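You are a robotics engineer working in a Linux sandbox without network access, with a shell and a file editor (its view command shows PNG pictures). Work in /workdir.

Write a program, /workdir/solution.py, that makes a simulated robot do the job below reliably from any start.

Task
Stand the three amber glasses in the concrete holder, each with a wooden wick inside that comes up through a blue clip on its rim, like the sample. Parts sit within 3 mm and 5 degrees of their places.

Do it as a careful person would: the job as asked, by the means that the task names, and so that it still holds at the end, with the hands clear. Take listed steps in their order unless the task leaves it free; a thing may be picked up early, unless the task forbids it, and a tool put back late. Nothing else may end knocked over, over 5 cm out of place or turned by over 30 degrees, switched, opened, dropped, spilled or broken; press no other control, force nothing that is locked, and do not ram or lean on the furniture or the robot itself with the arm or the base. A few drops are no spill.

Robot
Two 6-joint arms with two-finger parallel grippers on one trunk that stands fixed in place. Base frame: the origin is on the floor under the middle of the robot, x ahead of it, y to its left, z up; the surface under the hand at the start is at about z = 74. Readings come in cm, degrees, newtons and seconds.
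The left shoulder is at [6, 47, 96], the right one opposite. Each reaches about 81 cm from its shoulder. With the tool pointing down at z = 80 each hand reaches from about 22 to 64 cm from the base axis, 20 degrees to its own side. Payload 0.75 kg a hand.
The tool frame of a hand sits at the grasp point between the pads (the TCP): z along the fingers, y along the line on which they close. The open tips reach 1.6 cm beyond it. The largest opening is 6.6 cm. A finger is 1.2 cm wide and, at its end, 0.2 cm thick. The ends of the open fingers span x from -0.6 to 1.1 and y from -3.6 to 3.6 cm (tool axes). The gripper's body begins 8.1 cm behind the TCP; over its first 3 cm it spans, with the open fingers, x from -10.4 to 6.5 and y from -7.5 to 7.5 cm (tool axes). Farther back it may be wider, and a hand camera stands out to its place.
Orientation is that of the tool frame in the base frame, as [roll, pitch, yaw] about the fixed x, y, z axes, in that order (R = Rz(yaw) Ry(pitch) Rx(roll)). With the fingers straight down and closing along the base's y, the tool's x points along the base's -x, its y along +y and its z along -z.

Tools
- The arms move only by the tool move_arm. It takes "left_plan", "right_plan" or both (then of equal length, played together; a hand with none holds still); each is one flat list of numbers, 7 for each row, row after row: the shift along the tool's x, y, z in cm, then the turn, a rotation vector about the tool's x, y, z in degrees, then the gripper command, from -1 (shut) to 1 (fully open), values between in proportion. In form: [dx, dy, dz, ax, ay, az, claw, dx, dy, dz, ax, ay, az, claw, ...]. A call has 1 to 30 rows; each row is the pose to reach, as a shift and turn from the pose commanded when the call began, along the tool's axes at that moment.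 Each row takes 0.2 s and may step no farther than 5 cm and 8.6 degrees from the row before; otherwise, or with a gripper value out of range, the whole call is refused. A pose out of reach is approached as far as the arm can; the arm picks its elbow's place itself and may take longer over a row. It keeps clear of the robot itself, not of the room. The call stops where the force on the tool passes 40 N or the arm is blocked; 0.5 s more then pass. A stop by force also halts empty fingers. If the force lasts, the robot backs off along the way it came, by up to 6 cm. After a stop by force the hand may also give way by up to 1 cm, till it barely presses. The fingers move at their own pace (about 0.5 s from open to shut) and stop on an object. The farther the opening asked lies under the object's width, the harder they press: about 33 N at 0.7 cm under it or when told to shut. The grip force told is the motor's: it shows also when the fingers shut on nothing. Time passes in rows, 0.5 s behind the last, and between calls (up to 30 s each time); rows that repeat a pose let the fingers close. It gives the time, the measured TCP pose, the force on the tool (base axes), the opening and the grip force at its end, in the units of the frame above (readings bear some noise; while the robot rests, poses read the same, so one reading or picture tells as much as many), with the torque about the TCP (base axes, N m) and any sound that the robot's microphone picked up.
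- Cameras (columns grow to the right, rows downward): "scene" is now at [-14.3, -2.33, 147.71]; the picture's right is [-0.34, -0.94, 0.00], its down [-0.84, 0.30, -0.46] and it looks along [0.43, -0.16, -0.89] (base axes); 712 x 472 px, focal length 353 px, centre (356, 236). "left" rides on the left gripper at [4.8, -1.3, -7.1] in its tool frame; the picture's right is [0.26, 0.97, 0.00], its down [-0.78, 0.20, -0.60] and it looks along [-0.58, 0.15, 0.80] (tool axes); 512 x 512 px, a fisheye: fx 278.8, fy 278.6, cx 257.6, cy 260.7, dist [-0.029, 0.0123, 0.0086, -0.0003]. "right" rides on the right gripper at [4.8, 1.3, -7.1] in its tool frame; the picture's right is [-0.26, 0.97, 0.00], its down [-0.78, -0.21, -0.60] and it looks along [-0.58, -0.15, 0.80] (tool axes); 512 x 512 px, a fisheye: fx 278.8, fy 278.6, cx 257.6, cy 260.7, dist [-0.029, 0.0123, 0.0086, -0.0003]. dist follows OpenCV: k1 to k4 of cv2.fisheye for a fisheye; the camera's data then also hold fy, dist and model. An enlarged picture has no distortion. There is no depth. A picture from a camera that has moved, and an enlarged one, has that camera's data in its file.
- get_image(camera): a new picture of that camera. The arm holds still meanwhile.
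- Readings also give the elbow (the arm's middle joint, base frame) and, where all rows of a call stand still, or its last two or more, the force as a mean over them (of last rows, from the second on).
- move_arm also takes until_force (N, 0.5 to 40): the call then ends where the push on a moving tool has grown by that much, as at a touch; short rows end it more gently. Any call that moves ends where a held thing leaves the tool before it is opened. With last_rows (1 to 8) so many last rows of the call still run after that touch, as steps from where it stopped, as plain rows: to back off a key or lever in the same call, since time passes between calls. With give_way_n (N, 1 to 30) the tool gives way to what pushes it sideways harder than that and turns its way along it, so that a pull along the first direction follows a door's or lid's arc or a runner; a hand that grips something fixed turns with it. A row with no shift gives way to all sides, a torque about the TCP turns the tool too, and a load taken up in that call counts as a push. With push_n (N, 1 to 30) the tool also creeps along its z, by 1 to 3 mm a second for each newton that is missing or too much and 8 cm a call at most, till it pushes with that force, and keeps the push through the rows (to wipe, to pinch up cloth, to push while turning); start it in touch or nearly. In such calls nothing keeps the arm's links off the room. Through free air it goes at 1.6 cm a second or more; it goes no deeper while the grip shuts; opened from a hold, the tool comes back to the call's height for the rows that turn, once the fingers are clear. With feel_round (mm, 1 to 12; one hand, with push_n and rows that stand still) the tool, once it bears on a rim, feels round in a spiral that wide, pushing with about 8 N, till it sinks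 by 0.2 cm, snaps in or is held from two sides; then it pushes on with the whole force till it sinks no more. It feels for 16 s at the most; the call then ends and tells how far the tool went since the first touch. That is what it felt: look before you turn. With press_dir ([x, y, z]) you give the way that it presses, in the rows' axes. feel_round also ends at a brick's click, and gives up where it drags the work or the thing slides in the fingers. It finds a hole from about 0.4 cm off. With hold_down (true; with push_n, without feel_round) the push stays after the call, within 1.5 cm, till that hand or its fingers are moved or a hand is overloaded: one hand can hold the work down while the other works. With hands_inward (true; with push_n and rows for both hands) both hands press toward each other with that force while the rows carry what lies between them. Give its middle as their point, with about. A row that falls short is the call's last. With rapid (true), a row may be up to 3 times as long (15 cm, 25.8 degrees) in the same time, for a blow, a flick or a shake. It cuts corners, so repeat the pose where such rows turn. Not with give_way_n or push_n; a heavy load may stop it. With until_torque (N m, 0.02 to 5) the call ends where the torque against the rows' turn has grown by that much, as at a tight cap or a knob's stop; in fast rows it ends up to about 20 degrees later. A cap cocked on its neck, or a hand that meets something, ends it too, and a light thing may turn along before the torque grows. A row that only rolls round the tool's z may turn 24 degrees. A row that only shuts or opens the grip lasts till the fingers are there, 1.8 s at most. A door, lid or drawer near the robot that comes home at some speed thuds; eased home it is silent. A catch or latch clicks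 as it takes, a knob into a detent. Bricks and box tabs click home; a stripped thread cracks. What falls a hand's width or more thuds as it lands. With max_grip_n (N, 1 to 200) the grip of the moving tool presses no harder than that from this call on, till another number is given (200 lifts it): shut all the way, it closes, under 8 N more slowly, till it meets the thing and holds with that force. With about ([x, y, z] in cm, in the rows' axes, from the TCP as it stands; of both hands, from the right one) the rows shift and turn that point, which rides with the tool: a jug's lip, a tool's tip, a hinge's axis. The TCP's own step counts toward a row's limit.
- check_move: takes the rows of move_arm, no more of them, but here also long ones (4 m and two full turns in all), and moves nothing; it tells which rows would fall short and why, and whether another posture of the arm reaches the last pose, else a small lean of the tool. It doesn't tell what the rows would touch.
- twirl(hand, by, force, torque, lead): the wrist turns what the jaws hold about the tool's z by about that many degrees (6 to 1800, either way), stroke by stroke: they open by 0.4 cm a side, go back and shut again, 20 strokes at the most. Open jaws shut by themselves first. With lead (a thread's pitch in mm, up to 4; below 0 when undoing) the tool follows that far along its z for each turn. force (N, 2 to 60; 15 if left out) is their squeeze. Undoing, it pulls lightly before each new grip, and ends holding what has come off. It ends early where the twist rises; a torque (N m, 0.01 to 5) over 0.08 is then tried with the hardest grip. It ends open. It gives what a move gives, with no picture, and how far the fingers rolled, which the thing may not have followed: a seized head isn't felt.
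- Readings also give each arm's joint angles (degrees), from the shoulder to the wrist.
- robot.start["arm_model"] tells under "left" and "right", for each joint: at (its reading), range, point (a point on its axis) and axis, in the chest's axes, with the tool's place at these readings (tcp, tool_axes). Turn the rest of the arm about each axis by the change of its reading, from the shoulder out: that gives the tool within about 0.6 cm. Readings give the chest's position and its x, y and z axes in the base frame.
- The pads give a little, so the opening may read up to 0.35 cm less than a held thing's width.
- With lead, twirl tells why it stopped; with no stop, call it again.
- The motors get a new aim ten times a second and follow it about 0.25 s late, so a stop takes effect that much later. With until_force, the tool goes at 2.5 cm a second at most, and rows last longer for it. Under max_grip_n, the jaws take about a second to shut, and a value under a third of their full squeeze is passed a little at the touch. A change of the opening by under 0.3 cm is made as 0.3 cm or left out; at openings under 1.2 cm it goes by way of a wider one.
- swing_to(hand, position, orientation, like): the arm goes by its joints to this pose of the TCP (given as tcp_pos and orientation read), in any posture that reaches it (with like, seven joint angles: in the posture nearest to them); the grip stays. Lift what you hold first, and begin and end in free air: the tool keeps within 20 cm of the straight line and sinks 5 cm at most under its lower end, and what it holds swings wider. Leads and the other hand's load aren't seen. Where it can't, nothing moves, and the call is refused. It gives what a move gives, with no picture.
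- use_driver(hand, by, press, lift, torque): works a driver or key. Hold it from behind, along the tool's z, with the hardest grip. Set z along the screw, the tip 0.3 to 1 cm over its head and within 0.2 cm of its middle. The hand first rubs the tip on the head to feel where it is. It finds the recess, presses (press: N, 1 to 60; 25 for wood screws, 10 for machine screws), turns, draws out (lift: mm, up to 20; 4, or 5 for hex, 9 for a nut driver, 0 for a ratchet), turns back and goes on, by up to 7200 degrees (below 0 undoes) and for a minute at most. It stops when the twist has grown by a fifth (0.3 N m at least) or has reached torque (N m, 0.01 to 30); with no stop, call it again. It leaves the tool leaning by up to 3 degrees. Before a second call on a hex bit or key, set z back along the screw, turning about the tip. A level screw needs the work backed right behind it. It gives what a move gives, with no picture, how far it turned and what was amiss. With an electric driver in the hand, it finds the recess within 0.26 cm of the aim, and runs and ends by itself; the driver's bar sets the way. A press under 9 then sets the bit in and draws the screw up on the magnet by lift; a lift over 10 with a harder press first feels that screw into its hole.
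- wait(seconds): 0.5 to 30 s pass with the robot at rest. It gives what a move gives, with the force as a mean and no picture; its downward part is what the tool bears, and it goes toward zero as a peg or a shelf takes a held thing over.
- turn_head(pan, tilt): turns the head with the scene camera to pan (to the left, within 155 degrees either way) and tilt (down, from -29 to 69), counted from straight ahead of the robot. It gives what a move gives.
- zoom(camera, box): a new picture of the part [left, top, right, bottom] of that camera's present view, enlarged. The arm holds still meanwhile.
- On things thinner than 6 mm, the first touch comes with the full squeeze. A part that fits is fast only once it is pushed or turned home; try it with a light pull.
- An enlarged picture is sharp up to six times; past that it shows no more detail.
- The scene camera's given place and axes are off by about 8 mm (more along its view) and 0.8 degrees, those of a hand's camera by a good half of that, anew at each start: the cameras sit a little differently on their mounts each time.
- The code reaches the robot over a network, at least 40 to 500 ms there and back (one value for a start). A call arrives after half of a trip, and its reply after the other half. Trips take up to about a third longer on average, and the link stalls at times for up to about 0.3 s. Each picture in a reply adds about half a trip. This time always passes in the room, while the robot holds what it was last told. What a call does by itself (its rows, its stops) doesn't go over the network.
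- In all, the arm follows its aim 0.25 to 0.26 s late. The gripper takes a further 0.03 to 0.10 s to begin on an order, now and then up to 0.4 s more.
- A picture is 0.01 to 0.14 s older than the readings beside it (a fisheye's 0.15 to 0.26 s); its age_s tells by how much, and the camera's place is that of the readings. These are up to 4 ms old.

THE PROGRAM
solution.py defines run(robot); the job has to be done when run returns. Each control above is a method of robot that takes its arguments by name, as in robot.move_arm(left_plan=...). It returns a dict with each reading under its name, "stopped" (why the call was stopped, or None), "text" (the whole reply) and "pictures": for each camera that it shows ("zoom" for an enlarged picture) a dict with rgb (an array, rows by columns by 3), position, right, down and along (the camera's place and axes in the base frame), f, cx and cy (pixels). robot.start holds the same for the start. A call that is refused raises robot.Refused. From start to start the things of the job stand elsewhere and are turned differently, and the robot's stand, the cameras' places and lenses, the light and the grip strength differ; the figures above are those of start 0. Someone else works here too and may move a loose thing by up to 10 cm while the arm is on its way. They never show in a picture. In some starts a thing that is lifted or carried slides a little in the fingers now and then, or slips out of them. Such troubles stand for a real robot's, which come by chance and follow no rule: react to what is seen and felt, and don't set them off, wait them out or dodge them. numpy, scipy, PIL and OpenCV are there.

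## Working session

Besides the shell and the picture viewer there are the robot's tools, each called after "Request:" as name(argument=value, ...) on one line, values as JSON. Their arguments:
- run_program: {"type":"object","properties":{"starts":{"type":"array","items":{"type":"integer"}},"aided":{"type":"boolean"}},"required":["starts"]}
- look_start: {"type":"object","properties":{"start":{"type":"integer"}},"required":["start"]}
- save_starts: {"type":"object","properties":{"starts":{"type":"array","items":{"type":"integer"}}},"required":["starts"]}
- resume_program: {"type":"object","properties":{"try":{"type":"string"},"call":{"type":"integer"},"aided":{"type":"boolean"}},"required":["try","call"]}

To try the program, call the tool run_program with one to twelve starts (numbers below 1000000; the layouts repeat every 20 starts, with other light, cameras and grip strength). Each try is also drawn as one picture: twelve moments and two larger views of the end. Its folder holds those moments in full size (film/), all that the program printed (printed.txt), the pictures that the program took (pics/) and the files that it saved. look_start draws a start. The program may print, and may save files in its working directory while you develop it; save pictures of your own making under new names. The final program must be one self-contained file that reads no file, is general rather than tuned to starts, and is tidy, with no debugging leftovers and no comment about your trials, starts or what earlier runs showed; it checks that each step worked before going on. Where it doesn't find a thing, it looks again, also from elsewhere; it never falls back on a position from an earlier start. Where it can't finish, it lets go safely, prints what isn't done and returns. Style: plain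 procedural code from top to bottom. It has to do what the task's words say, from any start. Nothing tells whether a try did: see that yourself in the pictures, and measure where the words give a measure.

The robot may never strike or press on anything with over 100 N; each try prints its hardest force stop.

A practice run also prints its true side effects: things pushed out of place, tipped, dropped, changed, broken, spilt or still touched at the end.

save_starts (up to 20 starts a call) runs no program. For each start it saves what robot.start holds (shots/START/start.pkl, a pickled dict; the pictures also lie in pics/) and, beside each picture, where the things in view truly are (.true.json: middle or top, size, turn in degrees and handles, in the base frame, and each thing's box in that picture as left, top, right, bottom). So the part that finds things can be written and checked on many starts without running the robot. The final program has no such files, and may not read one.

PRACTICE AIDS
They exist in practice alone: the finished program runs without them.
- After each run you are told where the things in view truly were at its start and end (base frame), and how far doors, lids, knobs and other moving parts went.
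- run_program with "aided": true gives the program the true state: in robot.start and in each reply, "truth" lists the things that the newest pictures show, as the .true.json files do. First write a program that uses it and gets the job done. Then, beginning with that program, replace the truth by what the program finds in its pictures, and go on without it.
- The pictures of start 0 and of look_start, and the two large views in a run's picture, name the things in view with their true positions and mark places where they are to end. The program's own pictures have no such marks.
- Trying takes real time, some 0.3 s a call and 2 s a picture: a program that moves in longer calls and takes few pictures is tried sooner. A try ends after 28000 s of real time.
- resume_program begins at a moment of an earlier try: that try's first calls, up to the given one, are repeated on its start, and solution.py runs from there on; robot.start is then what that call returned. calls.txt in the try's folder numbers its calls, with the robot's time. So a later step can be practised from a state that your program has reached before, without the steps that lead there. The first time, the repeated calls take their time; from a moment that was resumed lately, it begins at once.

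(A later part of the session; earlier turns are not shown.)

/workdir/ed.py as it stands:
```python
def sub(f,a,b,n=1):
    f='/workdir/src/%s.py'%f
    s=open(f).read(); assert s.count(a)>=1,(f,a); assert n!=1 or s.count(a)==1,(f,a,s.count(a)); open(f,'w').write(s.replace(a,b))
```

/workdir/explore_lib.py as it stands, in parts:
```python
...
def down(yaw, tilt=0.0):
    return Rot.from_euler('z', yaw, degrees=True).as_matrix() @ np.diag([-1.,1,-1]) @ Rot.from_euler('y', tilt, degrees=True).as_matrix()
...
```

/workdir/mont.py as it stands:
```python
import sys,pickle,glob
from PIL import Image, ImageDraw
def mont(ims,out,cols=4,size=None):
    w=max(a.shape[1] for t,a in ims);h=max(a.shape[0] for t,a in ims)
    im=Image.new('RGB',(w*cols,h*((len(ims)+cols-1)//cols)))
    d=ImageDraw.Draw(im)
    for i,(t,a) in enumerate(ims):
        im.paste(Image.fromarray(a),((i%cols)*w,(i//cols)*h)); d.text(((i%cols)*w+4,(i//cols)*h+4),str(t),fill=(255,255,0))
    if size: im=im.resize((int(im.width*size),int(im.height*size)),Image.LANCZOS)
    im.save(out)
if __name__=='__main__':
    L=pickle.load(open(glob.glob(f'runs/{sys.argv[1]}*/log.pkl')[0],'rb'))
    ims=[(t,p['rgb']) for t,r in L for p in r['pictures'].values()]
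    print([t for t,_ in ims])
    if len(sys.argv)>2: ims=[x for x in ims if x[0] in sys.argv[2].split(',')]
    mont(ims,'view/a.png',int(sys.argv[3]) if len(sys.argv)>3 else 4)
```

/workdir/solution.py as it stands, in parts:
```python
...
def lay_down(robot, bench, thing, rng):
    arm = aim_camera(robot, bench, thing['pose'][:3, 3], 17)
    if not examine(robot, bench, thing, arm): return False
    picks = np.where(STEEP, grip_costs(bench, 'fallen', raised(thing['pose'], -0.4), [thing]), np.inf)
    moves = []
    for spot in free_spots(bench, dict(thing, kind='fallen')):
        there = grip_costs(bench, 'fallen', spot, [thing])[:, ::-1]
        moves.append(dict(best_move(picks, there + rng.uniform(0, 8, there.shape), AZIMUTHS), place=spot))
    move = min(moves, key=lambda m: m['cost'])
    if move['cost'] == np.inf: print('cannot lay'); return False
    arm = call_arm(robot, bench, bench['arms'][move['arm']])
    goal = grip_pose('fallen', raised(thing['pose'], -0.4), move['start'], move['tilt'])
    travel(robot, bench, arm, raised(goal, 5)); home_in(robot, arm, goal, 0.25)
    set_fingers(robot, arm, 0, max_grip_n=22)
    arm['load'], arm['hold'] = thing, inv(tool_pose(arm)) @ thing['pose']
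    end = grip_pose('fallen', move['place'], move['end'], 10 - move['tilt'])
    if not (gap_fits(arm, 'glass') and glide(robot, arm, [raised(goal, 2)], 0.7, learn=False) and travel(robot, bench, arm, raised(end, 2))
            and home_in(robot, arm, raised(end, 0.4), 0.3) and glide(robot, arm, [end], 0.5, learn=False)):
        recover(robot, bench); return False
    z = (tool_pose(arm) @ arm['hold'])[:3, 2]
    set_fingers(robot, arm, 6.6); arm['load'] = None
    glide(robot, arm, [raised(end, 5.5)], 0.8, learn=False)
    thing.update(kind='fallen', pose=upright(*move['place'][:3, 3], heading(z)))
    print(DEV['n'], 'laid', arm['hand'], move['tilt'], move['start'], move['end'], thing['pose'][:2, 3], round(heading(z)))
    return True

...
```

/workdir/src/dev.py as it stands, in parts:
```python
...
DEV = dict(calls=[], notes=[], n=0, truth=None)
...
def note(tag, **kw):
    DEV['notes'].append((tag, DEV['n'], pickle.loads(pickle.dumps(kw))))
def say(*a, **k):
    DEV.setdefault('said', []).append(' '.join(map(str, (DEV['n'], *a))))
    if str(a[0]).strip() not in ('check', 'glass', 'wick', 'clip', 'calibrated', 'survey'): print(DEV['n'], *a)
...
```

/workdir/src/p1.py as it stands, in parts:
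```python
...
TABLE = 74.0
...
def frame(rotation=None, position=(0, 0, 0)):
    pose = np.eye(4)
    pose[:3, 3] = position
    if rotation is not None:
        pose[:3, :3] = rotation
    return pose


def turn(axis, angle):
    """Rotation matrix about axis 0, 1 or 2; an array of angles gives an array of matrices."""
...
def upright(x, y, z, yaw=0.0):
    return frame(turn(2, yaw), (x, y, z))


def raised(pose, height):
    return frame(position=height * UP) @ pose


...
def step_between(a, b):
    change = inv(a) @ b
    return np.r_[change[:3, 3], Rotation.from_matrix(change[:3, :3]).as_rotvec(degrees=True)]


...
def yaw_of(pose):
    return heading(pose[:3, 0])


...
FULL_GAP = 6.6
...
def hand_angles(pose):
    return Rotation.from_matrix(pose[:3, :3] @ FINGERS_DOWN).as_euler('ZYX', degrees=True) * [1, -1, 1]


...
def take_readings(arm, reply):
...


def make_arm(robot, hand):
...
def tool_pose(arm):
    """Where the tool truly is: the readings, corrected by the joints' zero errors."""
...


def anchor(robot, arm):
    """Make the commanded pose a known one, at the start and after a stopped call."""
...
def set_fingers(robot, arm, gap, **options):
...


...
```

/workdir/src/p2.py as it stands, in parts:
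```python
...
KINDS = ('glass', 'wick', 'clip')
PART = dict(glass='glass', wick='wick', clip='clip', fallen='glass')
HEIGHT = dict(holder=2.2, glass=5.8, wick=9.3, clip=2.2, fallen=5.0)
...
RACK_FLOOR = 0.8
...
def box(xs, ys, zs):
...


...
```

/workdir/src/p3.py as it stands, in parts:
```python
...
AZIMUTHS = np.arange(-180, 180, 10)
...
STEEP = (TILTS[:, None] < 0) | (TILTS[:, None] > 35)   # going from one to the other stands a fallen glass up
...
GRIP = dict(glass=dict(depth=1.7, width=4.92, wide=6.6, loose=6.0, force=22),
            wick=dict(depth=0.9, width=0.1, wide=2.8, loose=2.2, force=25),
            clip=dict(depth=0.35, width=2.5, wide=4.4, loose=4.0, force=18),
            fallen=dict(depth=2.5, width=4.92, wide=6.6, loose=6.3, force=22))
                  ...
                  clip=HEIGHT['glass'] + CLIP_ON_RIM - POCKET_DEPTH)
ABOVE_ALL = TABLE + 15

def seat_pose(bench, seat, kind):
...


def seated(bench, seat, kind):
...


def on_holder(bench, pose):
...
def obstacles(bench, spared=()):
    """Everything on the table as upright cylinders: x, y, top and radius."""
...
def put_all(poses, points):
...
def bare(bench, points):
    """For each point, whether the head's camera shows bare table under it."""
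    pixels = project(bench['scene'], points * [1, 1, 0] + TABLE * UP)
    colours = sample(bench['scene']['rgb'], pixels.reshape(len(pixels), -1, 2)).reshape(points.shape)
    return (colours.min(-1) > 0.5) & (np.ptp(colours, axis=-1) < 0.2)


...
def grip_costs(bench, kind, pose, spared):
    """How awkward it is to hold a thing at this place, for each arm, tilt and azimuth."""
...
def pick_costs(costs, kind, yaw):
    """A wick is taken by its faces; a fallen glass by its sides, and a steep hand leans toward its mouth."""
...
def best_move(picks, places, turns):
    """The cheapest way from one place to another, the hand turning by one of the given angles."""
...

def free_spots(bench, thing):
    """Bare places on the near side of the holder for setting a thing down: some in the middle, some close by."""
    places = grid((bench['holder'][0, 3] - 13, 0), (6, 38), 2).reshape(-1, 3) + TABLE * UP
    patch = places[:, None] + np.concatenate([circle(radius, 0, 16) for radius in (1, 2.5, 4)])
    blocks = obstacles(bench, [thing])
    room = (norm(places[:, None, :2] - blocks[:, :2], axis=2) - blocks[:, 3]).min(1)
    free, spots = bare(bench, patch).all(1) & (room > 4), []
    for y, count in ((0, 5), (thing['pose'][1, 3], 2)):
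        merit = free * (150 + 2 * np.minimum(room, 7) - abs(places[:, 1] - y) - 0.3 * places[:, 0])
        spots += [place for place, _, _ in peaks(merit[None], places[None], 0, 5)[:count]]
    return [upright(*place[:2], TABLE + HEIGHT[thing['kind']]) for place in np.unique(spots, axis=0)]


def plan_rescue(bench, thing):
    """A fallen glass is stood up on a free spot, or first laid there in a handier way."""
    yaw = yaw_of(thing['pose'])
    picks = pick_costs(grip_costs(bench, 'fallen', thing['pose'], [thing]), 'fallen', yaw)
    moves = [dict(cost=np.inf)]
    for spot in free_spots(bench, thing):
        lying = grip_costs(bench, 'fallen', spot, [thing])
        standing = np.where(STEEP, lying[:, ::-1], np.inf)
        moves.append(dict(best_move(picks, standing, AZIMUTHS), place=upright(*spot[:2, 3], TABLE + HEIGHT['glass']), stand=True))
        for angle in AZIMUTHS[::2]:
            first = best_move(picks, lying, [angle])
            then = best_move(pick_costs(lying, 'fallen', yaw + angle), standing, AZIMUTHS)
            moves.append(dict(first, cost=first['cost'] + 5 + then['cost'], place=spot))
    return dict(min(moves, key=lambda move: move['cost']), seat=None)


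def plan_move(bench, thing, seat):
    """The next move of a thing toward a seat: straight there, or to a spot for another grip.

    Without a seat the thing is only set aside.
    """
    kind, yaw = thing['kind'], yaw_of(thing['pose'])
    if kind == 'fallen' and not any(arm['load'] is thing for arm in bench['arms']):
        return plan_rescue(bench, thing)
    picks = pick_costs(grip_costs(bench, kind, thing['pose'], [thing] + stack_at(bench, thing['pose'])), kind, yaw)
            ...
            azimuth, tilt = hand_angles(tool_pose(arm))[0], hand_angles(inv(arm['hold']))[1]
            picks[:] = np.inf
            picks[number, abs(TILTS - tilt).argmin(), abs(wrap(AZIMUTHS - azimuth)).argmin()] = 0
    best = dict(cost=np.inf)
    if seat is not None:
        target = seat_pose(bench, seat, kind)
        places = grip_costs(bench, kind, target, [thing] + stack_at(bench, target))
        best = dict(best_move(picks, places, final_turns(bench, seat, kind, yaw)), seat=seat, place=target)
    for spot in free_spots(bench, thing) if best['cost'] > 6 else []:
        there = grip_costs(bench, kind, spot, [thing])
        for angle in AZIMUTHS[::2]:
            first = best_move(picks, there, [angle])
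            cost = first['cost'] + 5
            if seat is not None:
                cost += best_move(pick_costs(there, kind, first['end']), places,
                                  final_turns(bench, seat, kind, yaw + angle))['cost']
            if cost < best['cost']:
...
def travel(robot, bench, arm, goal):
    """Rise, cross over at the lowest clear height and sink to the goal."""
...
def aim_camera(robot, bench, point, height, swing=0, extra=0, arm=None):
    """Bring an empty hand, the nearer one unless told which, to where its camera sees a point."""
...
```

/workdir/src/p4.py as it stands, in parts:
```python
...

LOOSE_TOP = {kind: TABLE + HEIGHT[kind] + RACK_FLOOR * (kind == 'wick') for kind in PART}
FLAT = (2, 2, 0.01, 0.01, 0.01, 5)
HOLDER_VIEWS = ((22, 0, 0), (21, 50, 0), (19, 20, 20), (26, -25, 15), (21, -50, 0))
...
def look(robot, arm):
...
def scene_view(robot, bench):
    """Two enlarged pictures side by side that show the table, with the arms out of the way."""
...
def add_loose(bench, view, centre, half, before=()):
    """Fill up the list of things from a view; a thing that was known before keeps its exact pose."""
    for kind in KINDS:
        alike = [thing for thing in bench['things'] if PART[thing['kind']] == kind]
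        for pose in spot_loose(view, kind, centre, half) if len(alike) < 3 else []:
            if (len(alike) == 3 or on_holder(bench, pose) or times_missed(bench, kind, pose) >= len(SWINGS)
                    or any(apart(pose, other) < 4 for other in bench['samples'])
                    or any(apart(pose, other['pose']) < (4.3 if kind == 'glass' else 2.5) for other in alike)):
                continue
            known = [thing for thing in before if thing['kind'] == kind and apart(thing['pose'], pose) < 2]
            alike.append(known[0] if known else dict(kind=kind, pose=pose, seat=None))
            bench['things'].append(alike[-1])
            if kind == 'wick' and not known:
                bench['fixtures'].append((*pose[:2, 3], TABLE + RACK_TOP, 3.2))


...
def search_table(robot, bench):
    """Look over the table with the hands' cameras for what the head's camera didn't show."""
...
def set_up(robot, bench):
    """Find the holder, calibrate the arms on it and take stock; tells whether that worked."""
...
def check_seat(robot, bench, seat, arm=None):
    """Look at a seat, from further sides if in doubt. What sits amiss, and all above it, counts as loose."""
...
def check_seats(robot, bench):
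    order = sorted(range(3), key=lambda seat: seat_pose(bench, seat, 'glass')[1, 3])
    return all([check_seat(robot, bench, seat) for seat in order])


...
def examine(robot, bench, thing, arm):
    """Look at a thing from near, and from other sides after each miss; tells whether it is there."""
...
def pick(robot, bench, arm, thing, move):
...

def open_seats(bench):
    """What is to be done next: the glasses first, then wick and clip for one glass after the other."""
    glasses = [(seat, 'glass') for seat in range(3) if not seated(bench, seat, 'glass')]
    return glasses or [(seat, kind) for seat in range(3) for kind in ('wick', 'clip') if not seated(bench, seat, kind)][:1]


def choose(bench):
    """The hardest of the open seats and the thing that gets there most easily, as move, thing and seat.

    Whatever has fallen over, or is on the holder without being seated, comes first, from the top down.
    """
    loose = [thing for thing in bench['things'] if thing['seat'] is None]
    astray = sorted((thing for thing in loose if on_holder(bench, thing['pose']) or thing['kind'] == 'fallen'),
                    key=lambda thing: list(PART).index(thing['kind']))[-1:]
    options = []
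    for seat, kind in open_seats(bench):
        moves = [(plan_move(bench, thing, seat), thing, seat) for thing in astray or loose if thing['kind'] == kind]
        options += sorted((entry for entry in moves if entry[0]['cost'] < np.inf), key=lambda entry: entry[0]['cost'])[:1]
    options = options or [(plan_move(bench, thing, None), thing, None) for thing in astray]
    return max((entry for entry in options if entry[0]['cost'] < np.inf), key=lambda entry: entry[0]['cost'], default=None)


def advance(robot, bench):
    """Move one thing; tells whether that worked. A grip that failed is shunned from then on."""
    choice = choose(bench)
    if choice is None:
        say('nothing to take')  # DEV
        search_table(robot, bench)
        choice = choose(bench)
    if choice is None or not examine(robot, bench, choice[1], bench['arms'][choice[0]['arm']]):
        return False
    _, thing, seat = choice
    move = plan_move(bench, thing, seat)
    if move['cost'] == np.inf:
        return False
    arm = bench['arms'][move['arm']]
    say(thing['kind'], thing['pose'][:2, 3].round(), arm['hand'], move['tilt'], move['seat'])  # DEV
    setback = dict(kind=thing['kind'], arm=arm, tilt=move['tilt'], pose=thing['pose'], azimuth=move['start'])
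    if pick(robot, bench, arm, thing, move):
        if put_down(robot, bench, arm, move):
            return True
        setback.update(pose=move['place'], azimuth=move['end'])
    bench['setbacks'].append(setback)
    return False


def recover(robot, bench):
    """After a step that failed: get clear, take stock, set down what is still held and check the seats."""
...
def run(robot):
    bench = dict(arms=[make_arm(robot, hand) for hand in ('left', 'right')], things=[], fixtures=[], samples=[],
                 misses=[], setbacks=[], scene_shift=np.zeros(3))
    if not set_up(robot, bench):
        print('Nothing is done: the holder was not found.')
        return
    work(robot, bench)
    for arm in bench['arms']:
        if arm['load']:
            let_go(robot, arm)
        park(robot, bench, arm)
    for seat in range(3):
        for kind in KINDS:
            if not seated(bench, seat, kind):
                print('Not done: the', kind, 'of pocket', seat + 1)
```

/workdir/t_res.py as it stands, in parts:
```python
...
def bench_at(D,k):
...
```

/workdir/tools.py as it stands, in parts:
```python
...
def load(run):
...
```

View /workdir/view/a.png

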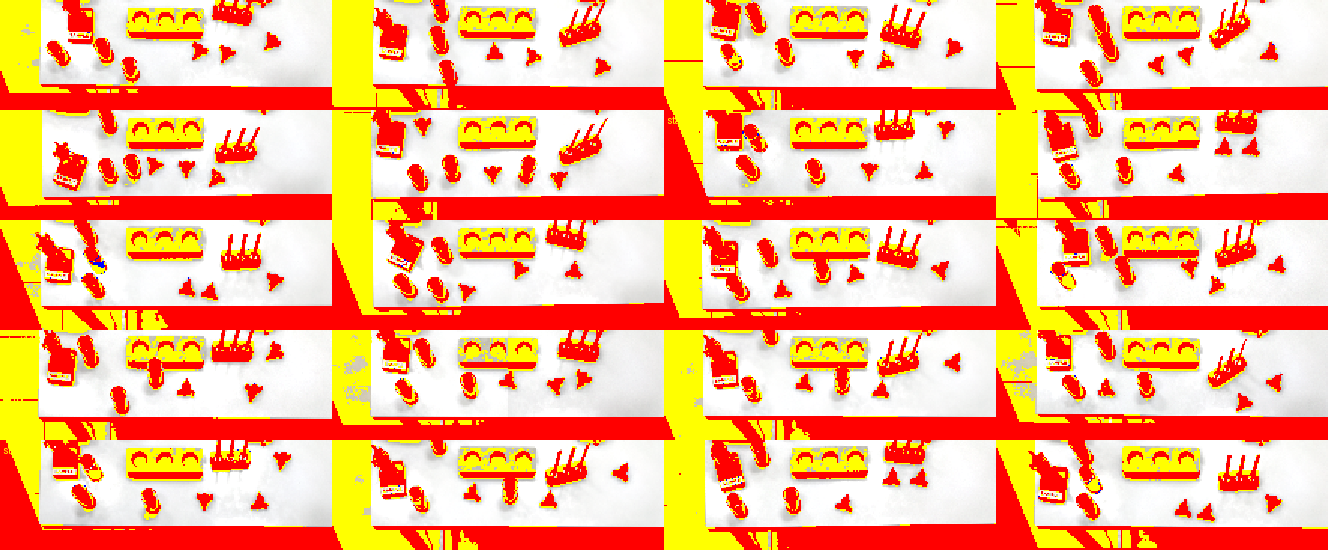

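```bash
cd /workdir; python3 - <<'E'
from ed import sub
sub('p3',"(colours.min(-1) > 0.5)","(colours.min(-1) > 0.7)")
sub('p3','''def free_spots(bench, thing):
    """Bare places on the near side of the holder for setting a thing down: some in the middle, some close by."""''','''def free_spots(bench, thing, nearby):
    """Bare places on the near side of the holder for setting a thing down: five in the middle, some close by."""''')
sub('p3',"(thing['pose'][1, 3], 2))","(thing['pose'][1, 3], nearby))")
sub('p3',"for spot in free_spots(bench, thing) if","for spot in free_spots(bench, thing, 2) if")
s=open('/workdir/src/p3.py').read()
a=s.index("    moves = [dict(cost=np.inf)]\n"); b=s.index("def plan_move")
s=s[:a]+'''    spots = [(spot, grip_costs(bench, 'fallen', spot, [thing])) for spot in free_spots(bench, thing, 14)]
    moves, anywhere = [dict(cost=np.inf)], np.full(picks.shape, np.inf)
    for spot, lying in spots:
        standing = np.where(STEEP, lying[:, ::-1], np.inf)
        anywhere = np.minimum(anywhere, standing)
        moves.append(dict(best_move(picks, standing, AZIMUTHS), place=upright(*spot[:2, 3], LOOSE_TOP['glass']), stand=True))
    for spot, lying in spots:
        for angle in AZIMUTHS[::2]:
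            first = best_move(picks, lying, [angle])
            then = best_move(pick_costs(lying, 'fallen', yaw + angle), anywhere, AZIMUTHS)
            moves.append(dict(first, cost=first['cost'] + 5 + then['cost'], place=spot))
    return dict(min(moves, key=lambda move: move['cost']), seat=None)


'''+s[b:]
open('/workdir/src/p3.py','w').write(s)
L="LOOSE_TOP = {kind: TABLE + HEIGHT[kind] + RACK_FLOOR * (kind == 'wick') for kind in PART}\n"
sub('p4',L,''); sub('p3',"ABOVE_ALL = ",L+"ABOVE_ALL = ")
sub('p4',"known = [thing for thing in before if thing['kind'] == kind and","known = [thing for thing in before if PART[thing['kind']] == kind and")
s=open('/workdir/src/p4.py').read()
a=s.index("def open_seats"); b=s.index("    _, thing, seat = choice")
s=s[:a]+'''def open_seats(bench):
    """What is to be done next: the glasses first, then wick and clip for one glass after the other."""
    seats = [seat for seat in range(3) if bench['dead_ends'].count(seat) < 2]
    glasses = [(seat, 'glass') for seat in seats if not seated(bench, seat, 'glass')]
    return glasses or [(seat, kind) for seat in seats for kind in KINDS if not seated(bench, seat, kind)][:1]


def choose(bench):
    """The hardest of the open seats and the thing that gets there most easily, as move, thing and seat.

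    Whatever is on the holder without being seated comes first, from the top down.
    """
    loose = [thing for thing in bench['things'] if thing['seat'] is None]
    astray = sorted((thing for thing in loose if on_holder(bench, thing['pose'])),
                    key=lambda thing: KINDS.index(PART[thing['kind']]))[-1:]
    options = []
    for seat, kind in open_seats(bench):
        moves = [(plan_move(bench, thing, seat), thing, seat) for thing in astray or loose if PART[thing['kind']] == kind]
        options += sorted((entry for entry in moves if entry[0]['cost'] < np.inf), key=lambda entry: entry[0]['cost'])[:1]
    options = options or [(plan_move(bench, thing, None), thing, None) for thing in astray]
    return max((entry for entry in options if entry[0]['cost'] < np.inf), key=lambda entry: entry[0]['cost'], default=None)


def advance(robot, bench):
    """Move one thing; tells whether that worked. A grip that failed is shunned from then on."""
    choice = choose(bench)
    if choice is None:
        say('nothing to take')  # DEV
        search_table(robot, bench)
        choice = choose(bench)
    if choice is None:
        bench['dead_ends'] += [seat for seat, _ in open_seats(bench)]
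    if choice is None or not examine(robot, bench, choice[1], bench['arms'][choice[0]['arm']]):
        return False
'''+s[b:]
s=s.replace("misses=[], setbacks=[],","misses=[], setbacks=[], dead_ends=[],")
s=s.replace('''    return all([check_seat(robot, bench, seat) for seat in order])''','''    return all([check_seat(robot, bench, seat) for seat in order])''')
open('/workdir/src/p4.py','w').write(s)
sub('lay',"misses=[], setbacks=[],","misses=[], setbacks=[], dead_ends=[],")
sub('lay',"dict(thing, kind='fallen'))","dict(thing, kind='fallen'), 2)")
E
cat > t_res2.py <<'E'
from t_res import *
import time
D=load('023_start3'); B=bench_at(D,1)
for k,(x,y,a) in enumerate(((35.9,-10.2,90),(35.8,26.2,21.4),(37,15.6,70))):
    t=[t for t in B['things'] if PART[t['kind']]=='glass'][k]; t.update(kind='fallen',pose=upright(x,y,79.1,a))
for t in B['things'][:3]:
    t0=time.time(); m=plan_rescue(B,t); print({k:(v[:2,3] if k=='place' else v) for k,v in m.items()},time.time()-t0)
E
python3 t_res2.py
cat > src/drop.py <<'E'

# experiment: carry wicks and clips, let them go on the way, and see how they land
def _run(robot):
    bench = dict(arms=[make_arm(robot, hand) for hand in ('left', 'right')], things=[], fixtures=[], samples=[],
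                 misses=[], setbacks=[], dead_ends=[], scene_shift=np.zeros(3))
    set_up(robot, bench); rng = np.random.default_rng(int(abs(robot.start['left_tcp_pos'][0]) * 100))
    for k, thing in enumerate([t for t in bench['things'] if t['kind'] != 'glass']):
        move = plan_move(bench, thing, None)
        if move['cost'] == np.inf or not examine(robot, bench, thing, bench['arms'][move['arm']]): continue
        move = plan_move(bench, thing, None)
        if move['cost'] == np.inf: continue
        arm = bench['arms'][move['arm']]
        if not pick(robot, bench, arm, thing, move): print('no pick'); recover(robot, bench); continue
        place = raised(upright(*move['place'][:3, 3], move['end'] - hand_angles(inv(arm['hold']))[0]), rng.uniform(3, 9))
        travel(robot, bench, arm, place @ inv(arm['hold']))
        v = turn(2, rng.uniform(0, 360))[:, 0] * rng.uniform(0, 1.5); s = arm['sent']
        rows = [x for i in range(1, 7) for x in (*step_between(s, frame(position=v * i) @ s), -1 if i < 2 else GRIP[thing['kind']]['width'] / 3.3 - 0.8)]
        robot.move_arm(**{arm['hand'] + '_plan': [float(x) for x in rows]}); arm['sent'] = frame(position=v * 6) @ s
        arm['load'] = None; set_fingers(robot, arm, FULL_GAP)
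        robot.wait(seconds=1); look(robot, arm); thing['pose'] = raised(upright(*place[:2, 3], 0), LOOSE_TOP[thing['kind']])
        x = min([x for x in DEV['truth'] if x['name'].split()[-1] == thing['kind']], key=lambda x: norm(x['centre'][:2] - place[:2, 3]), default=None)
        print(DEV['n'], thing['kind'], 'h %.1f v %.1f' % (place[2, 3] - TABLE - HEIGHT[thing['kind']], norm(v) * 5), place[:2, 3].round(1), x and (x['centre'], x['tilt']))
        if x is None: continue
        thing['pose'][:2, 3] = x['centre'][:2]
        for swing, extra, height in ((0, 10, 17), (50, 10, 15), (-50, 10, 15), (0, 0, 13)) if x['tilt'] > 30 else ():
            v = look(robot, aim_camera(robot, bench, np.array(x['centre']), height, swing, extra, arm)); note('dropped', kind=thing['kind'], truth=x, call=v['call'])
    scene_view(robot, bench); note('scene', bench=dict(bench, scene=None))
E
cat src/p1.py src/p2.py src/p3.py src/p4.py src/dev.py src/drop.py > solution.py; python3 -m py_compile solution.py
```

```text
{'cost': np.float64(13.299936087897432), 'arm': np.int64(1), 'tilt': np.int64(0), 'start': np.int64(90), 'end': np.float64(30.0), 'place': array([ 43.25, -32.  ]), 'seat': None} 0.2089524269104004
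{'cost': inf, 'seat': None} 0.22557544708251953
{'cost': np.float64(18.673919052532835), 'arm': np.int64(1), 'tilt': np.int64(35), 'start': np.int64(70), 'end': np.float64(-30.0), 'place': array([ 39.25, -36.  ]), 'seat': None} 0.20342397689819336
```

Request:
run_program(starts=[4,7,15], aided=true)

```text
start 4: the program ran to its end; ended at 297 s after 124 calls; force stops 0; side effects: none; picture: runs/024_start4/film.png
truly, at the start (base frame, cm): amber glass middle [43.5, 17.9, 76.9], turned -26.0 degrees; wooden wick middle [44.4, -25.2, 79.4], turned -77.0 degrees; blue centring clip middle [40.9, 3.5, 75.1], turned -63.0 degrees; amber glass middle [34.6, 20.5, 76.9], turned -73.0 degrees; wooden wick middle [44.7, -29.4, 79.4], turned -97.0 degrees; blue centring clip middle [36.3, -20.2, 75.1], turned -113.0 degrees; amber glass middle [38.4, -8.0, 76.9], turned 132.0 degrees; wooden wick middle [45.0, -33.5, 79.4], turned -70.0 degrees; blue centring clip middle [31.7, -35.2, 74.7], turned 87.0 degrees; wick rack middle [44.7, -29.4, 74.9], turned -85.0 degrees; grey concrete holder middle [50.5, -2.0, 75.1], turned -90.0 degrees; desk socket switch middle [62.3, -30.5, 77.0], turned to 12.0 degrees (shut -12.0, open 12.0); glued sample middle [42.9, 33.1, 79.5], turned -81.0 degrees; warming table plug middle [62.6, -34.7, 78.0], turned 90.0 degrees; green felt pad middle [63.0, 10.0, 75.1]; black bottle cap middle [71.0, 16.0, 83.2], turned 74.0 degrees
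truly, at the end (base frame, cm): amber glass middle [43.5, 17.9, 76.9], turned -26.0 degrees; wooden wick middle [41.6, -15.9, 78.6], turned -140.0 degrees; blue centring clip middle [43.1, 2.5, 75.1], turned -59.0 degrees; amber glass middle [34.6, 20.5, 76.9], turned -73.0 degrees; wooden wick middle [35.4, 11.7, 78.6], turned -120.0 degrees; blue centring clip middle [38.5, -0.8, 75.1], turned -56.0 degrees; amber glass middle [38.4, -8.0, 76.9], turned 132.0 degrees; wooden wick middle [33.0, -27.1, 78.6], turned 30.0 degrees; blue centring clip middle [31.7, -35.2, 74.7], turned 87.0 degrees; glued sample middle [42.9, 33.1, 79.5], turned -81.0 degrees; wick rack middle [44.5, -29.4, 74.9], turned -86.0 degrees; warming table plug middle [62.6, -34.7, 78.0], turned 90.0 degrees; desk socket switch middle [62.3, -30.5, 77.0], turned to 12.0 degrees (shut -12.0, open 12.0); gift box lid middle [65.0, 29.5, 77.1], turned 86.0 degrees; brown gift box middle [65.0, 29.5, 75.7], turned 86.0 degrees
truly, parts that move: desk socket switch turns from -12 (shut) to 12 (open) degrees: 12 at the start, 12 to 12 on the way, 12 at the end; brown clothes peg jaw turns from 0 (shut) to 12 (open) degrees: -0 at the start, -0 to -0 on the way, -0 at the end
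51 wick h 6.6 v 6.1 [ 33.2 -28. ] ([33.0, -27.1, 78.6], 0)
70 wick h 5.2 v 1.3 [ 41.2 -16. ] ([41.6, -15.9, 78.6], 0)
90 wick h 3.8 v 2.3 [35.2 12. ] ([35.4, 11.7, 78.6], 0)
no pick
121 clip h 8.7 v 7.0 [35.2  0. ] ([38.5, -0.8, 75.1], 0)
calls 124 cpu 21

start 7: the program ran to its end; ended at 317 s after 139 calls; force stops 0; side effects: none; picture: runs/024_start7/film.png
truly, at the start (base frame, cm): amber glass middle [40.6, 22.4, 76.9], turned 141.0 degrees; wooden wick middle [42.5, -14.4, 79.4], turned -95.0 degrees; blue centring clip middle [30.0, 19.2, 75.1], turned 35.0 degrees; amber glass middle [35.1, 5.4, 76.9], turned 36.0 degrees; wooden wick middle [41.5, -18.5, 79.4], turned -115.0 degrees; blue centring clip middle [35.0, -4.3, 75.1], turned 48.0 degrees; amber glass middle [29.7, 31.9, 76.9], turned 144.0 degrees; wooden wick middle [40.6, -22.6, 79.4], turned -88.0 degrees; blue centring clip middle [37.1, -33.2, 75.1], turned -134.0 degrees; wick rack middle [41.5, -18.5, 74.9], turned -103.0 degrees; grey concrete holder middle [45.5, 3.0, 75.1], turned -90.0 degrees; desk socket switch middle [57.3, -25.5, 77.0], turned to 12.0 degrees (shut -12.0, open 12.0); warming table plug middle [57.6, -29.7, 78.0], turned 90.0 degrees; glued sample middle [41.0, 37.6, 79.5], turned -92.0 degrees; green felt pad middle [58.0, 15.0, 75.1]; black bottle cap middle [66.0, 21.0, 83.2], turned 74.0 degrees
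truly, at the end (base frame, cm): amber glass middle [40.6, 22.4, 76.9], turned 141.0 degrees; wooden wick middle [30.6, -9.8, 78.6], turned -120.0 degrees; blue centring clip middle [32.1, 26.8, 75.1], turned 48.0 degrees; amber glass middle [35.1, 5.4, 76.9], turned 36.0 degrees; wooden wick middle [30.7, -23.9, 78.6], turned -140.0 degrees; blue centring clip middle [32.2, 14.4, 75.1], turned 87.0 degrees; amber glass middle [29.7, 31.9, 76.9], turned 144.0 degrees; wooden wick middle [30.6, -15.8, 78.6], turned -130.0 degrees; blue centring clip middle [26.9, -40.7, 74.9], turned -127.0 degrees; glued sample middle [41.0, 37.6, 79.5], turned -92.0 degrees; warming table plug middle [57.6, -29.7, 78.0], turned 90.0 degrees; wick rack middle [41.5, -18.6, 74.9], turned -103.0 degrees; gift box lid middle [60.0, 34.5, 77.1], turned 86.0 degrees; desk socket switch middle [57.3, -25.5, 77.0], turned to 12.0 degrees (shut -12.0, open 12.0); brown gift box middle [60.0, 34.5, 75.7], turned 86.0 degrees; black bottle cap middle [66.0, 21.0, 83.2], turned 74.0 degrees
truly, parts that move: desk socket switch turns from -12 (shut) to 12 (open) degrees: 12 at the start, 12 to 12 on the way, 12 at the end; brown clothes peg jaw turns from 0 (shut) to 12 (open) degrees: -0 at the start, -0 to -0 on the way, -0 at the end
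51 wick h 7.6 v 0.6 [ 30.9 -16. ] ([30.6, -15.8, 78.6], 0)
69 wick h 5.8 v 2.0 [ 30.9 -24. ] ([30.7, -23.9, 78.6], 0)
87 wick h 5.5 v 0.4 [ 30.9 -10. ] ([30.6, -9.8, 78.6], 0)
103 clip h 4.9 v 7.4 [ 30.9 -38. ] ([26.9, -40.7, 74.9], 15)
120 clip h 7.4 v 4.1 [34.9 26. ] ([32.1, 26.8, 75.1], 0)
136 clip h 7.6 v 6.0 [34.9 14. ] ([32.2, 14.4, 75.1], 0)
calls 139 cpu 17

start 15: the program ran to its end; ended at 341 s after 143 calls; force stops 0; side effects: none; picture: runs/024_start15/film.png
truly, at the start (base frame, cm): amber glass middle [49.8, 26.3, 76.9], turned 154.0 degrees; wooden wick middle [48.0, -16.2, 79.4], turned -96.0 degrees; blue centring clip middle [40.0, -6.0, 75.1], turned -148.0 degrees; amber glass middle [39.1, 17.0, 76.9], turned -7.0 degrees; wooden wick middle [47.0, -20.3, 79.4], turned -116.0 degrees; blue centring clip middle [43.3, -37.2, 75.1], turned -65.0 degrees; amber glass middle [37.7, 34.0, 76.9], turned -54.0 degrees; wooden wick middle [45.9, -24.4, 79.4], turned -89.0 degrees; blue centring clip middle [38.1, -15.8, 75.1], turned 161.0 degrees; wick rack middle [47.0, -20.3, 74.9], turned -104.0 degrees; grey concrete holder middle [50.5, 3.0, 75.1], turned -90.0 degrees; glued sample middle [51.2, 37.3, 79.5], turned -100.0 degrees; green felt pad middle [63.0, 15.0, 75.1]; black bottle cap middle [71.0, 21.0, 83.2], turned 74.0 degrees; gift box lid middle [65.0, 34.5, 77.1], turned 86.0 degrees; desk socket switch middle [62.3, -25.5, 77.0], turned to 12.0 degrees (shut -12.0, open 12.0)
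truly, at the end (base frame, cm): amber glass middle [49.8, 26.3, 76.9], turned 154.0 degrees; wooden wick middle [34.8, -23.8, 78.6], turned -140.0 degrees; blue centring clip middle [44.2, -33.0, 75.1], turned -93.0 degrees; amber glass middle [39.1, 17.0, 76.9], turned -7.0 degrees; wooden wick middle [33.0, -38.2, 78.6], turned -160.0 degrees; blue centring clip middle [35.8, 3.4, 75.1], turned -77.0 degrees; amber glass middle [37.7, 34.0, 76.9], turned -54.0 degrees; wooden wick middle [37.6, -29.9, 78.6], turned -150.0 degrees; blue centring clip middle [40.6, 6.2, 75.1], turned -137.0 degrees; glued sample middle [51.2, 37.3, 79.5], turned -100.0 degrees; wick rack middle [46.9, -20.3, 74.9], turned -104.0 degrees; gift box lid middle [65.0, 34.5, 77.1], turned 86.0 degrees; brown gift box middle [65.0, 34.5, 75.7], turned 86.0 degrees; warming table plug middle [62.6, -29.7, 78.0], turned 90.0 degrees
truly, parts that move: desk socket switch turns from -12 (shut) to 12 (open) degrees: 12 at the start, 12 to 12 on the way, 12 at the end; white clothes peg jaw turns from 0 (shut) to 12 (open) degrees: -0 at the start, -0 to -0 on the way, -0 at the end; brown clothes peg jaw turns from 0 (shut) to 12 (open) degrees: -0 at the start, -0 to -0 on the way, -0 at the end; scale tare key slides from 0 (shut) to 2 (open) mm: -0 at the start, -0 to -0 on the way, -0 at the end
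50 wick h 6.2 v 7.0 [ 35.6 -24. ] ([34.8, -23.8, 78.6], 0)
69 wick h 3.5 v 4.3 [ 33.6 -38. ] ([33.0, -38.2, 78.6], 0)
88 wick h 4.4 v 0.6 [ 37.6 -30. ] ([37.6, -29.9, 78.6], 0)
105 clip h 3.4 v 3.5 [35.6  4. ] ([35.8, 3.4, 75.1], 0)
121 clip h 8.5 v 4.8 [ 43.6 -32. ] ([44.2, -33.0, 75.1], 0)
139 clip h 7.2 v 7.2 [41.6  8. ] ([40.6, 6.2, 75.1], 0)
calls 143 cpu 18
```

```bash
cd /workdir; cat > t_res3.py <<'E'
from t_res import *
from multiprocessing import Pool
def job(d):
    D=load(os.path.basename(d)); B=bench_at(D,0); rng=np.random.default_rng(len(d)+int(d.split('start')[1])); out=[]
    hx,hy=B['holder'][:2,3]; G=[t for t in B['things'] if t['kind']=='glass']; t=G[0]
    for k,o in enumerate(G[1:]):
        if rng.random()<.5: o.update(seat=k,pose=seat_pose(B,k,'glass'))
    while len(out)<12:
        P=upright(hx+rng.uniform(-18,8),hy+rng.uniform(-20,32),79,rng.uniform(-180,180))
        O=obstacles(B,[t]); 
        if (norm(O[:,:2]-P[:2,3],axis=1)-O[:,3]).min()<2.6: continue
        t.update(kind='fallen',pose=P); m=plan_rescue(B,t)
        picks=pick_costs(grip_costs(B,'fallen',P,[t]),'fallen',yaw_of(P))
        out.append((P[0,3]-hx,P[1,3]-hy,yaw_of(P),m['cost'],bool(m.get('stand')),np.isfinite(picks).any(),(norm(O[:,:2]-P[:2,3],axis=1)-O[:,3]).min(),hx,hy))
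    return out
R=np.array(sum(Pool(2).map(job,sorted(glob.glob('runs/019_*')+glob.glob('runs/017_*')+glob.glob('runs/023_*'))),[]))
print(len(R),'feasible',np.isfinite(R[:,3]).mean(),'direct',R[:,4].mean(),'no pick',1-R[:,5].mean())
print(R[~np.isfinite(R[:,3])][:,[0,1,2,5,6,7,8]].round(0)[:40].tolist())
E
python3 t_res3.py; python3 - <<'E'
from tools import *
D=load('016_start4'); print([s for s in D['said'] if 'check' not in s])
E
```

```text
240 feasible 0.8125 direct 0.05 no pick 0.1166666666666667
[[-13.0, -7.0, 18.0, 0.0, 3.0, 45.0, 3.0], [-8.0, 11.0, -90.0, 0.0, 3.0, 51.0, 3.0], [7.0, 3.0, -136.0, 0.0, 3.0, 51.0, 3.0], [8.0, -11.0, 118.0, 0.0, 3.0, 51.0, 3.0], [6.0, -18.0, -58.0, 0.0, 6.0, 51.0, 3.0], [7.0, -4.0, 33.0, 0.0, 3.0, 51.0, 3.0], [-7.0, -15.0, -77.0, 0.0, 3.0, 51.0, 3.0], [4.0, 17.0, -13.0, 0.0, 4.0, 51.0, 8.0], [-18.0, 14.0, 15.0, 1.0, 3.0, 45.0, 3.0], [4.0, 29.0, -175.0, 1.0, 7.0, 45.0, 3.0], [2.0, 24.0, 159.0, 0.0, 3.0, 45.0, 3.0], [-1.0, 25.0, -1.0, 0.0, 3.0, 45.0, 3.0], [-5.0, 22.0, 1.0, 1.0, 3.0, 45.0, 3.0], [1.0, 32.0, -19.0, 1.0, 3.0, 45.0, 3.0], [-10.0, 10.0, 119.0, 1.0, 3.0, 45.0, 3.0], [7.0, 20.0, 116.0, 0.0, 3.0, 45.0, 3.0], [-9.0, 20.0, -55.0, 0.0, 3.0, 45.0, 3.0], [-10.0, 26.0, -63.0, 1.0, 6.0, 50.0, -2.0], [-14.0, 23.0, -111.0, 1.0, 11.0, 50.0, -2.0], [-10.0, 24.0, 127.0, 1.0, 6.0, 50.0, -2.0], [-14.0, 18.0, 17.0, 1.0, 12.0, 50.0, -2.0], [-16.0, 26.0, 119.0, 1.0, 10.0, 50.0, -2.0], [-10.0, 12.0, 9.0, 1.0, 6.0, 50.0, -2.0], [-14.0, 19.0, 115.0, 1.0, 12.0, 50.0, -2.0], [-17.0, 15.0, 154.0, 1.0, 9.0, 46.0, 13.0], [-7.0, 24.0, 126.0, 1.0, 3.0, 46.0, 13.0], [-9.0, 8.0, -49.0, 0.0, 4.0, 46.0, 13.0], [-8.0, 5.0, -105.0, 0.0, 3.0, 46.0, 13.0], [8.0, 25.0, -75.0, 0.0, 5.0, 50.0, -2.0], [8.0, 12.0, 111.0, 0.0, 3.0, 50.0, 13.0], [8.0, -2.0, -97.0,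 0.0, 3.0, 45.0, 8.0], [7.0, -18.0, 48.0, 0.0, 6.0, 56.0, 12.0], [7.0, -15.0, -129.0, 0.0, 4.0, 56.0, 12.0], [-14.0, -12.0, -162.0, 0.0, 3.0, 56.0, 12.0], [-7.0, 8.0, -77.0, 0.0, 3.0, 55.0, 3.0], [-8.0, 1.0, 59.0, 0.0, 3.0, 55.0, 3.0], [-16.0, 19.0, 166.0, 1.0, 7.0, 45.0, 3.0], [-10.0, 14.0, 118.0, 1.0, 6.0, 45.0, 3.0], [-13.0, 8.0, 159.0, 1.0, 9.0, 45.0, 3.0], [8.0, 13.0, -68.0, 0.0, 4.0, 50.0, 3.0]]
['28 calibrated 10 57 [50.15 -2.12]', '32 survey 3 3 3 sample 1', '35 glass [38. -8.] R 20 1', '62 glass [34. 20.] L 5 None', '88 glass [33. -2.] L 15 2', '111 glass [43. 18.] L 5 None', '135 glass [33. -2.] R 10 0', '161 wick [ 44. -29.] R 10 0', '197 clip [ 35. -20.] R 10 0', '222 wick [ 44. -25.] R 25 1', '250 clip [40.  3.] R 25 1', '276 wick [ 45. -34.] R 35 2', '308 clip [ 32. -35.] R 0 None', '333 clip [35. -0.] L 15 2']
```

```bash
cd /workdir; python3 - <<'E'
from ed import sub
sub('p3','''    corners = put_all(poses, box((-10.4, 6.8), (-3, 0, 3), (-6.4, -8.1, -11)))
    allowed = ~STEEP | (kind == 'fallen') & (bare(bench, corners) | (corners[..., 2] > TABLE + 8)).all(-1)
''','''    # A steep hand's body comes low: behind the holder, among other people's things, it needs bare table.
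    body = put_all(poses, box((-10.4, 6.8), (-3, 0, 3), (-6.4, -8.1, -11)))
    safe = bare(bench, body) | (body[..., 2] > TABLE + 12) | (body[..., 0] < bench['holder'][0, 3] + 3)
    allowed = ~STEEP | (kind == 'fallen') & safe.all(-1)
''')
E
python3 t_res3.py
```

```text
240 feasible 0.8625 direct 0.325 no pick 0.1166666666666667
[[-13.0, -7.0, 18.0, 0.0, 3.0, 45.0, 3.0], [-8.0, 11.0, -90.0, 0.0, 3.0, 51.0, 3.0], [7.0, 3.0, -136.0, 0.0, 3.0, 51.0, 3.0], [8.0, -11.0, 118.0, 0.0, 3.0, 51.0, 3.0], [6.0, -18.0, -58.0, 0.0, 6.0, 51.0, 3.0], [7.0, -4.0, 33.0, 0.0, 3.0, 51.0, 3.0], [-7.0, -15.0, -77.0, 0.0, 3.0, 51.0, 3.0], [4.0, 17.0, -13.0, 0.0, 4.0, 51.0, 8.0], [-18.0, 14.0, 15.0, 1.0, 3.0, 45.0, 3.0], [4.0, 29.0, -175.0, 1.0, 7.0, 45.0, 3.0], [2.0, 24.0, 159.0, 0.0, 3.0, 45.0, 3.0], [-1.0, 25.0, -1.0, 0.0, 3.0, 45.0, 3.0], [-5.0, 22.0, 1.0, 1.0, 3.0, 45.0, 3.0], [1.0, 32.0, -19.0, 1.0, 3.0, 45.0, 3.0], [-10.0, 10.0, 119.0, 1.0, 3.0, 45.0, 3.0], [7.0, 20.0, 116.0, 0.0, 3.0, 45.0, 3.0], [-9.0, 20.0, -55.0, 0.0, 3.0, 45.0, 3.0], [-9.0, 8.0, -49.0, 0.0, 4.0, 46.0, 13.0], [-8.0, 5.0, -105.0, 0.0, 3.0, 46.0, 13.0], [8.0, 25.0, -75.0, 0.0, 5.0, 50.0, -2.0], [8.0, 12.0, 111.0, 0.0, 3.0, 50.0, 13.0], [8.0, -2.0, -97.0, 0.0, 3.0, 45.0, 8.0], [7.0, -18.0, 48.0, 0.0, 6.0, 56.0, 12.0], [7.0, -15.0, -129.0, 0.0, 4.0, 56.0, 12.0], [-14.0, -12.0, -162.0, 0.0, 3.0, 56.0, 12.0], [-7.0, 8.0, -77.0, 0.0, 3.0, 55.0, 3.0], [-8.0, 1.0, 59.0, 0.0, 3.0, 55.0, 3.0], [8.0, 13.0, -68.0, 0.0, 4.0, 50.0, 3.0], [7.0, 12.0, -46.0, 0.0, 3.0, 45.0, 13.0], [7.0, -15.0, -122.0, 0.0, 3.0, 45.0, 13.0], [-17.0, 22.0, -65.0, 0.0, 3.0, 45.0, 13.0], [8.0, 13.0, -68.0, 0.0, 4.0, 50.0, 3.0], [-7.0, 16.0, 12.0, 0.0, 3.0, 50.0, 13.0]]
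```

```bash
cd /workdir; cat > src/sab.py <<'E'

# experiment: let things slip at random moments of a carry
_send, SAB = send, dict(left=4, count=None, load=None, rng=None)
def send(robot, arm, poses, **options):
    if SAB['rng'] is None: SAB['rng'] = np.random.default_rng(int(abs(robot.start['left_tcp_pos'][0]) * 100) + SEED)
    rng = SAB['rng']
    if arm['load'] is None or arm['claw'] > -1: 
        SAB['load'] = None
        return _send(robot, arm, poses, **options)
    if SAB['load'] is not arm['load']:
        SAB['load'] = arm['load']
        SAB['count'] = rng.choice([1, 1, 1, 2, 3, 4]) if SAB['left'] and rng.random() < 0.45 else -1
    SAB['count'] -= 1
    if SAB['count'] != -1 or len(poses) < 4: return _send(robot, arm, poses, **options)
    SAB['left'] -= 1; k = rng.integers(len(poses) // 3, len(poses))
    k0 = max(k - 20, 0)
    if k0: _send(robot, arm, poses[:k0])
    batch = (poses[k0:] + [poses[-1]] * 3)[:k - k0 + 3]; gap = (arm['gap'] + 0.7) / 3.3 - 1
    rows = [float(v) for i, p in enumerate(batch) for v in (*step_between(arm['sent'], p), gap if i >= k - k0 else -1)]
    r = robot.move_arm(**{arm['hand'] + '_plan': rows}); arm['sent'] = batch[-1]; take_readings(arm, r)
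    kind = PART[arm['load']['kind']]; at = (tool_pose(arm) @ arm['hold'])[:3, 3]
    _send(robot, arm, [arm['sent']] * 4); anchor(robot, arm)
    x = min([x for x in DEV['truth'] if x['name'].split()[-1] == kind], key=lambda x: norm(x['centre'][:2] - at[:2]), default=None)
    say('SLIP', kind, at.round(1), x and (x['centre'], x['tilt']), arm['gap'])
    return False
SEED = 0
E
cat src/p1.py src/p2.py src/p3.py src/p4.py src/dev.py src/sab.py > solution.py; python3 -m py_compile solution.py
```

```text
(no output)
```

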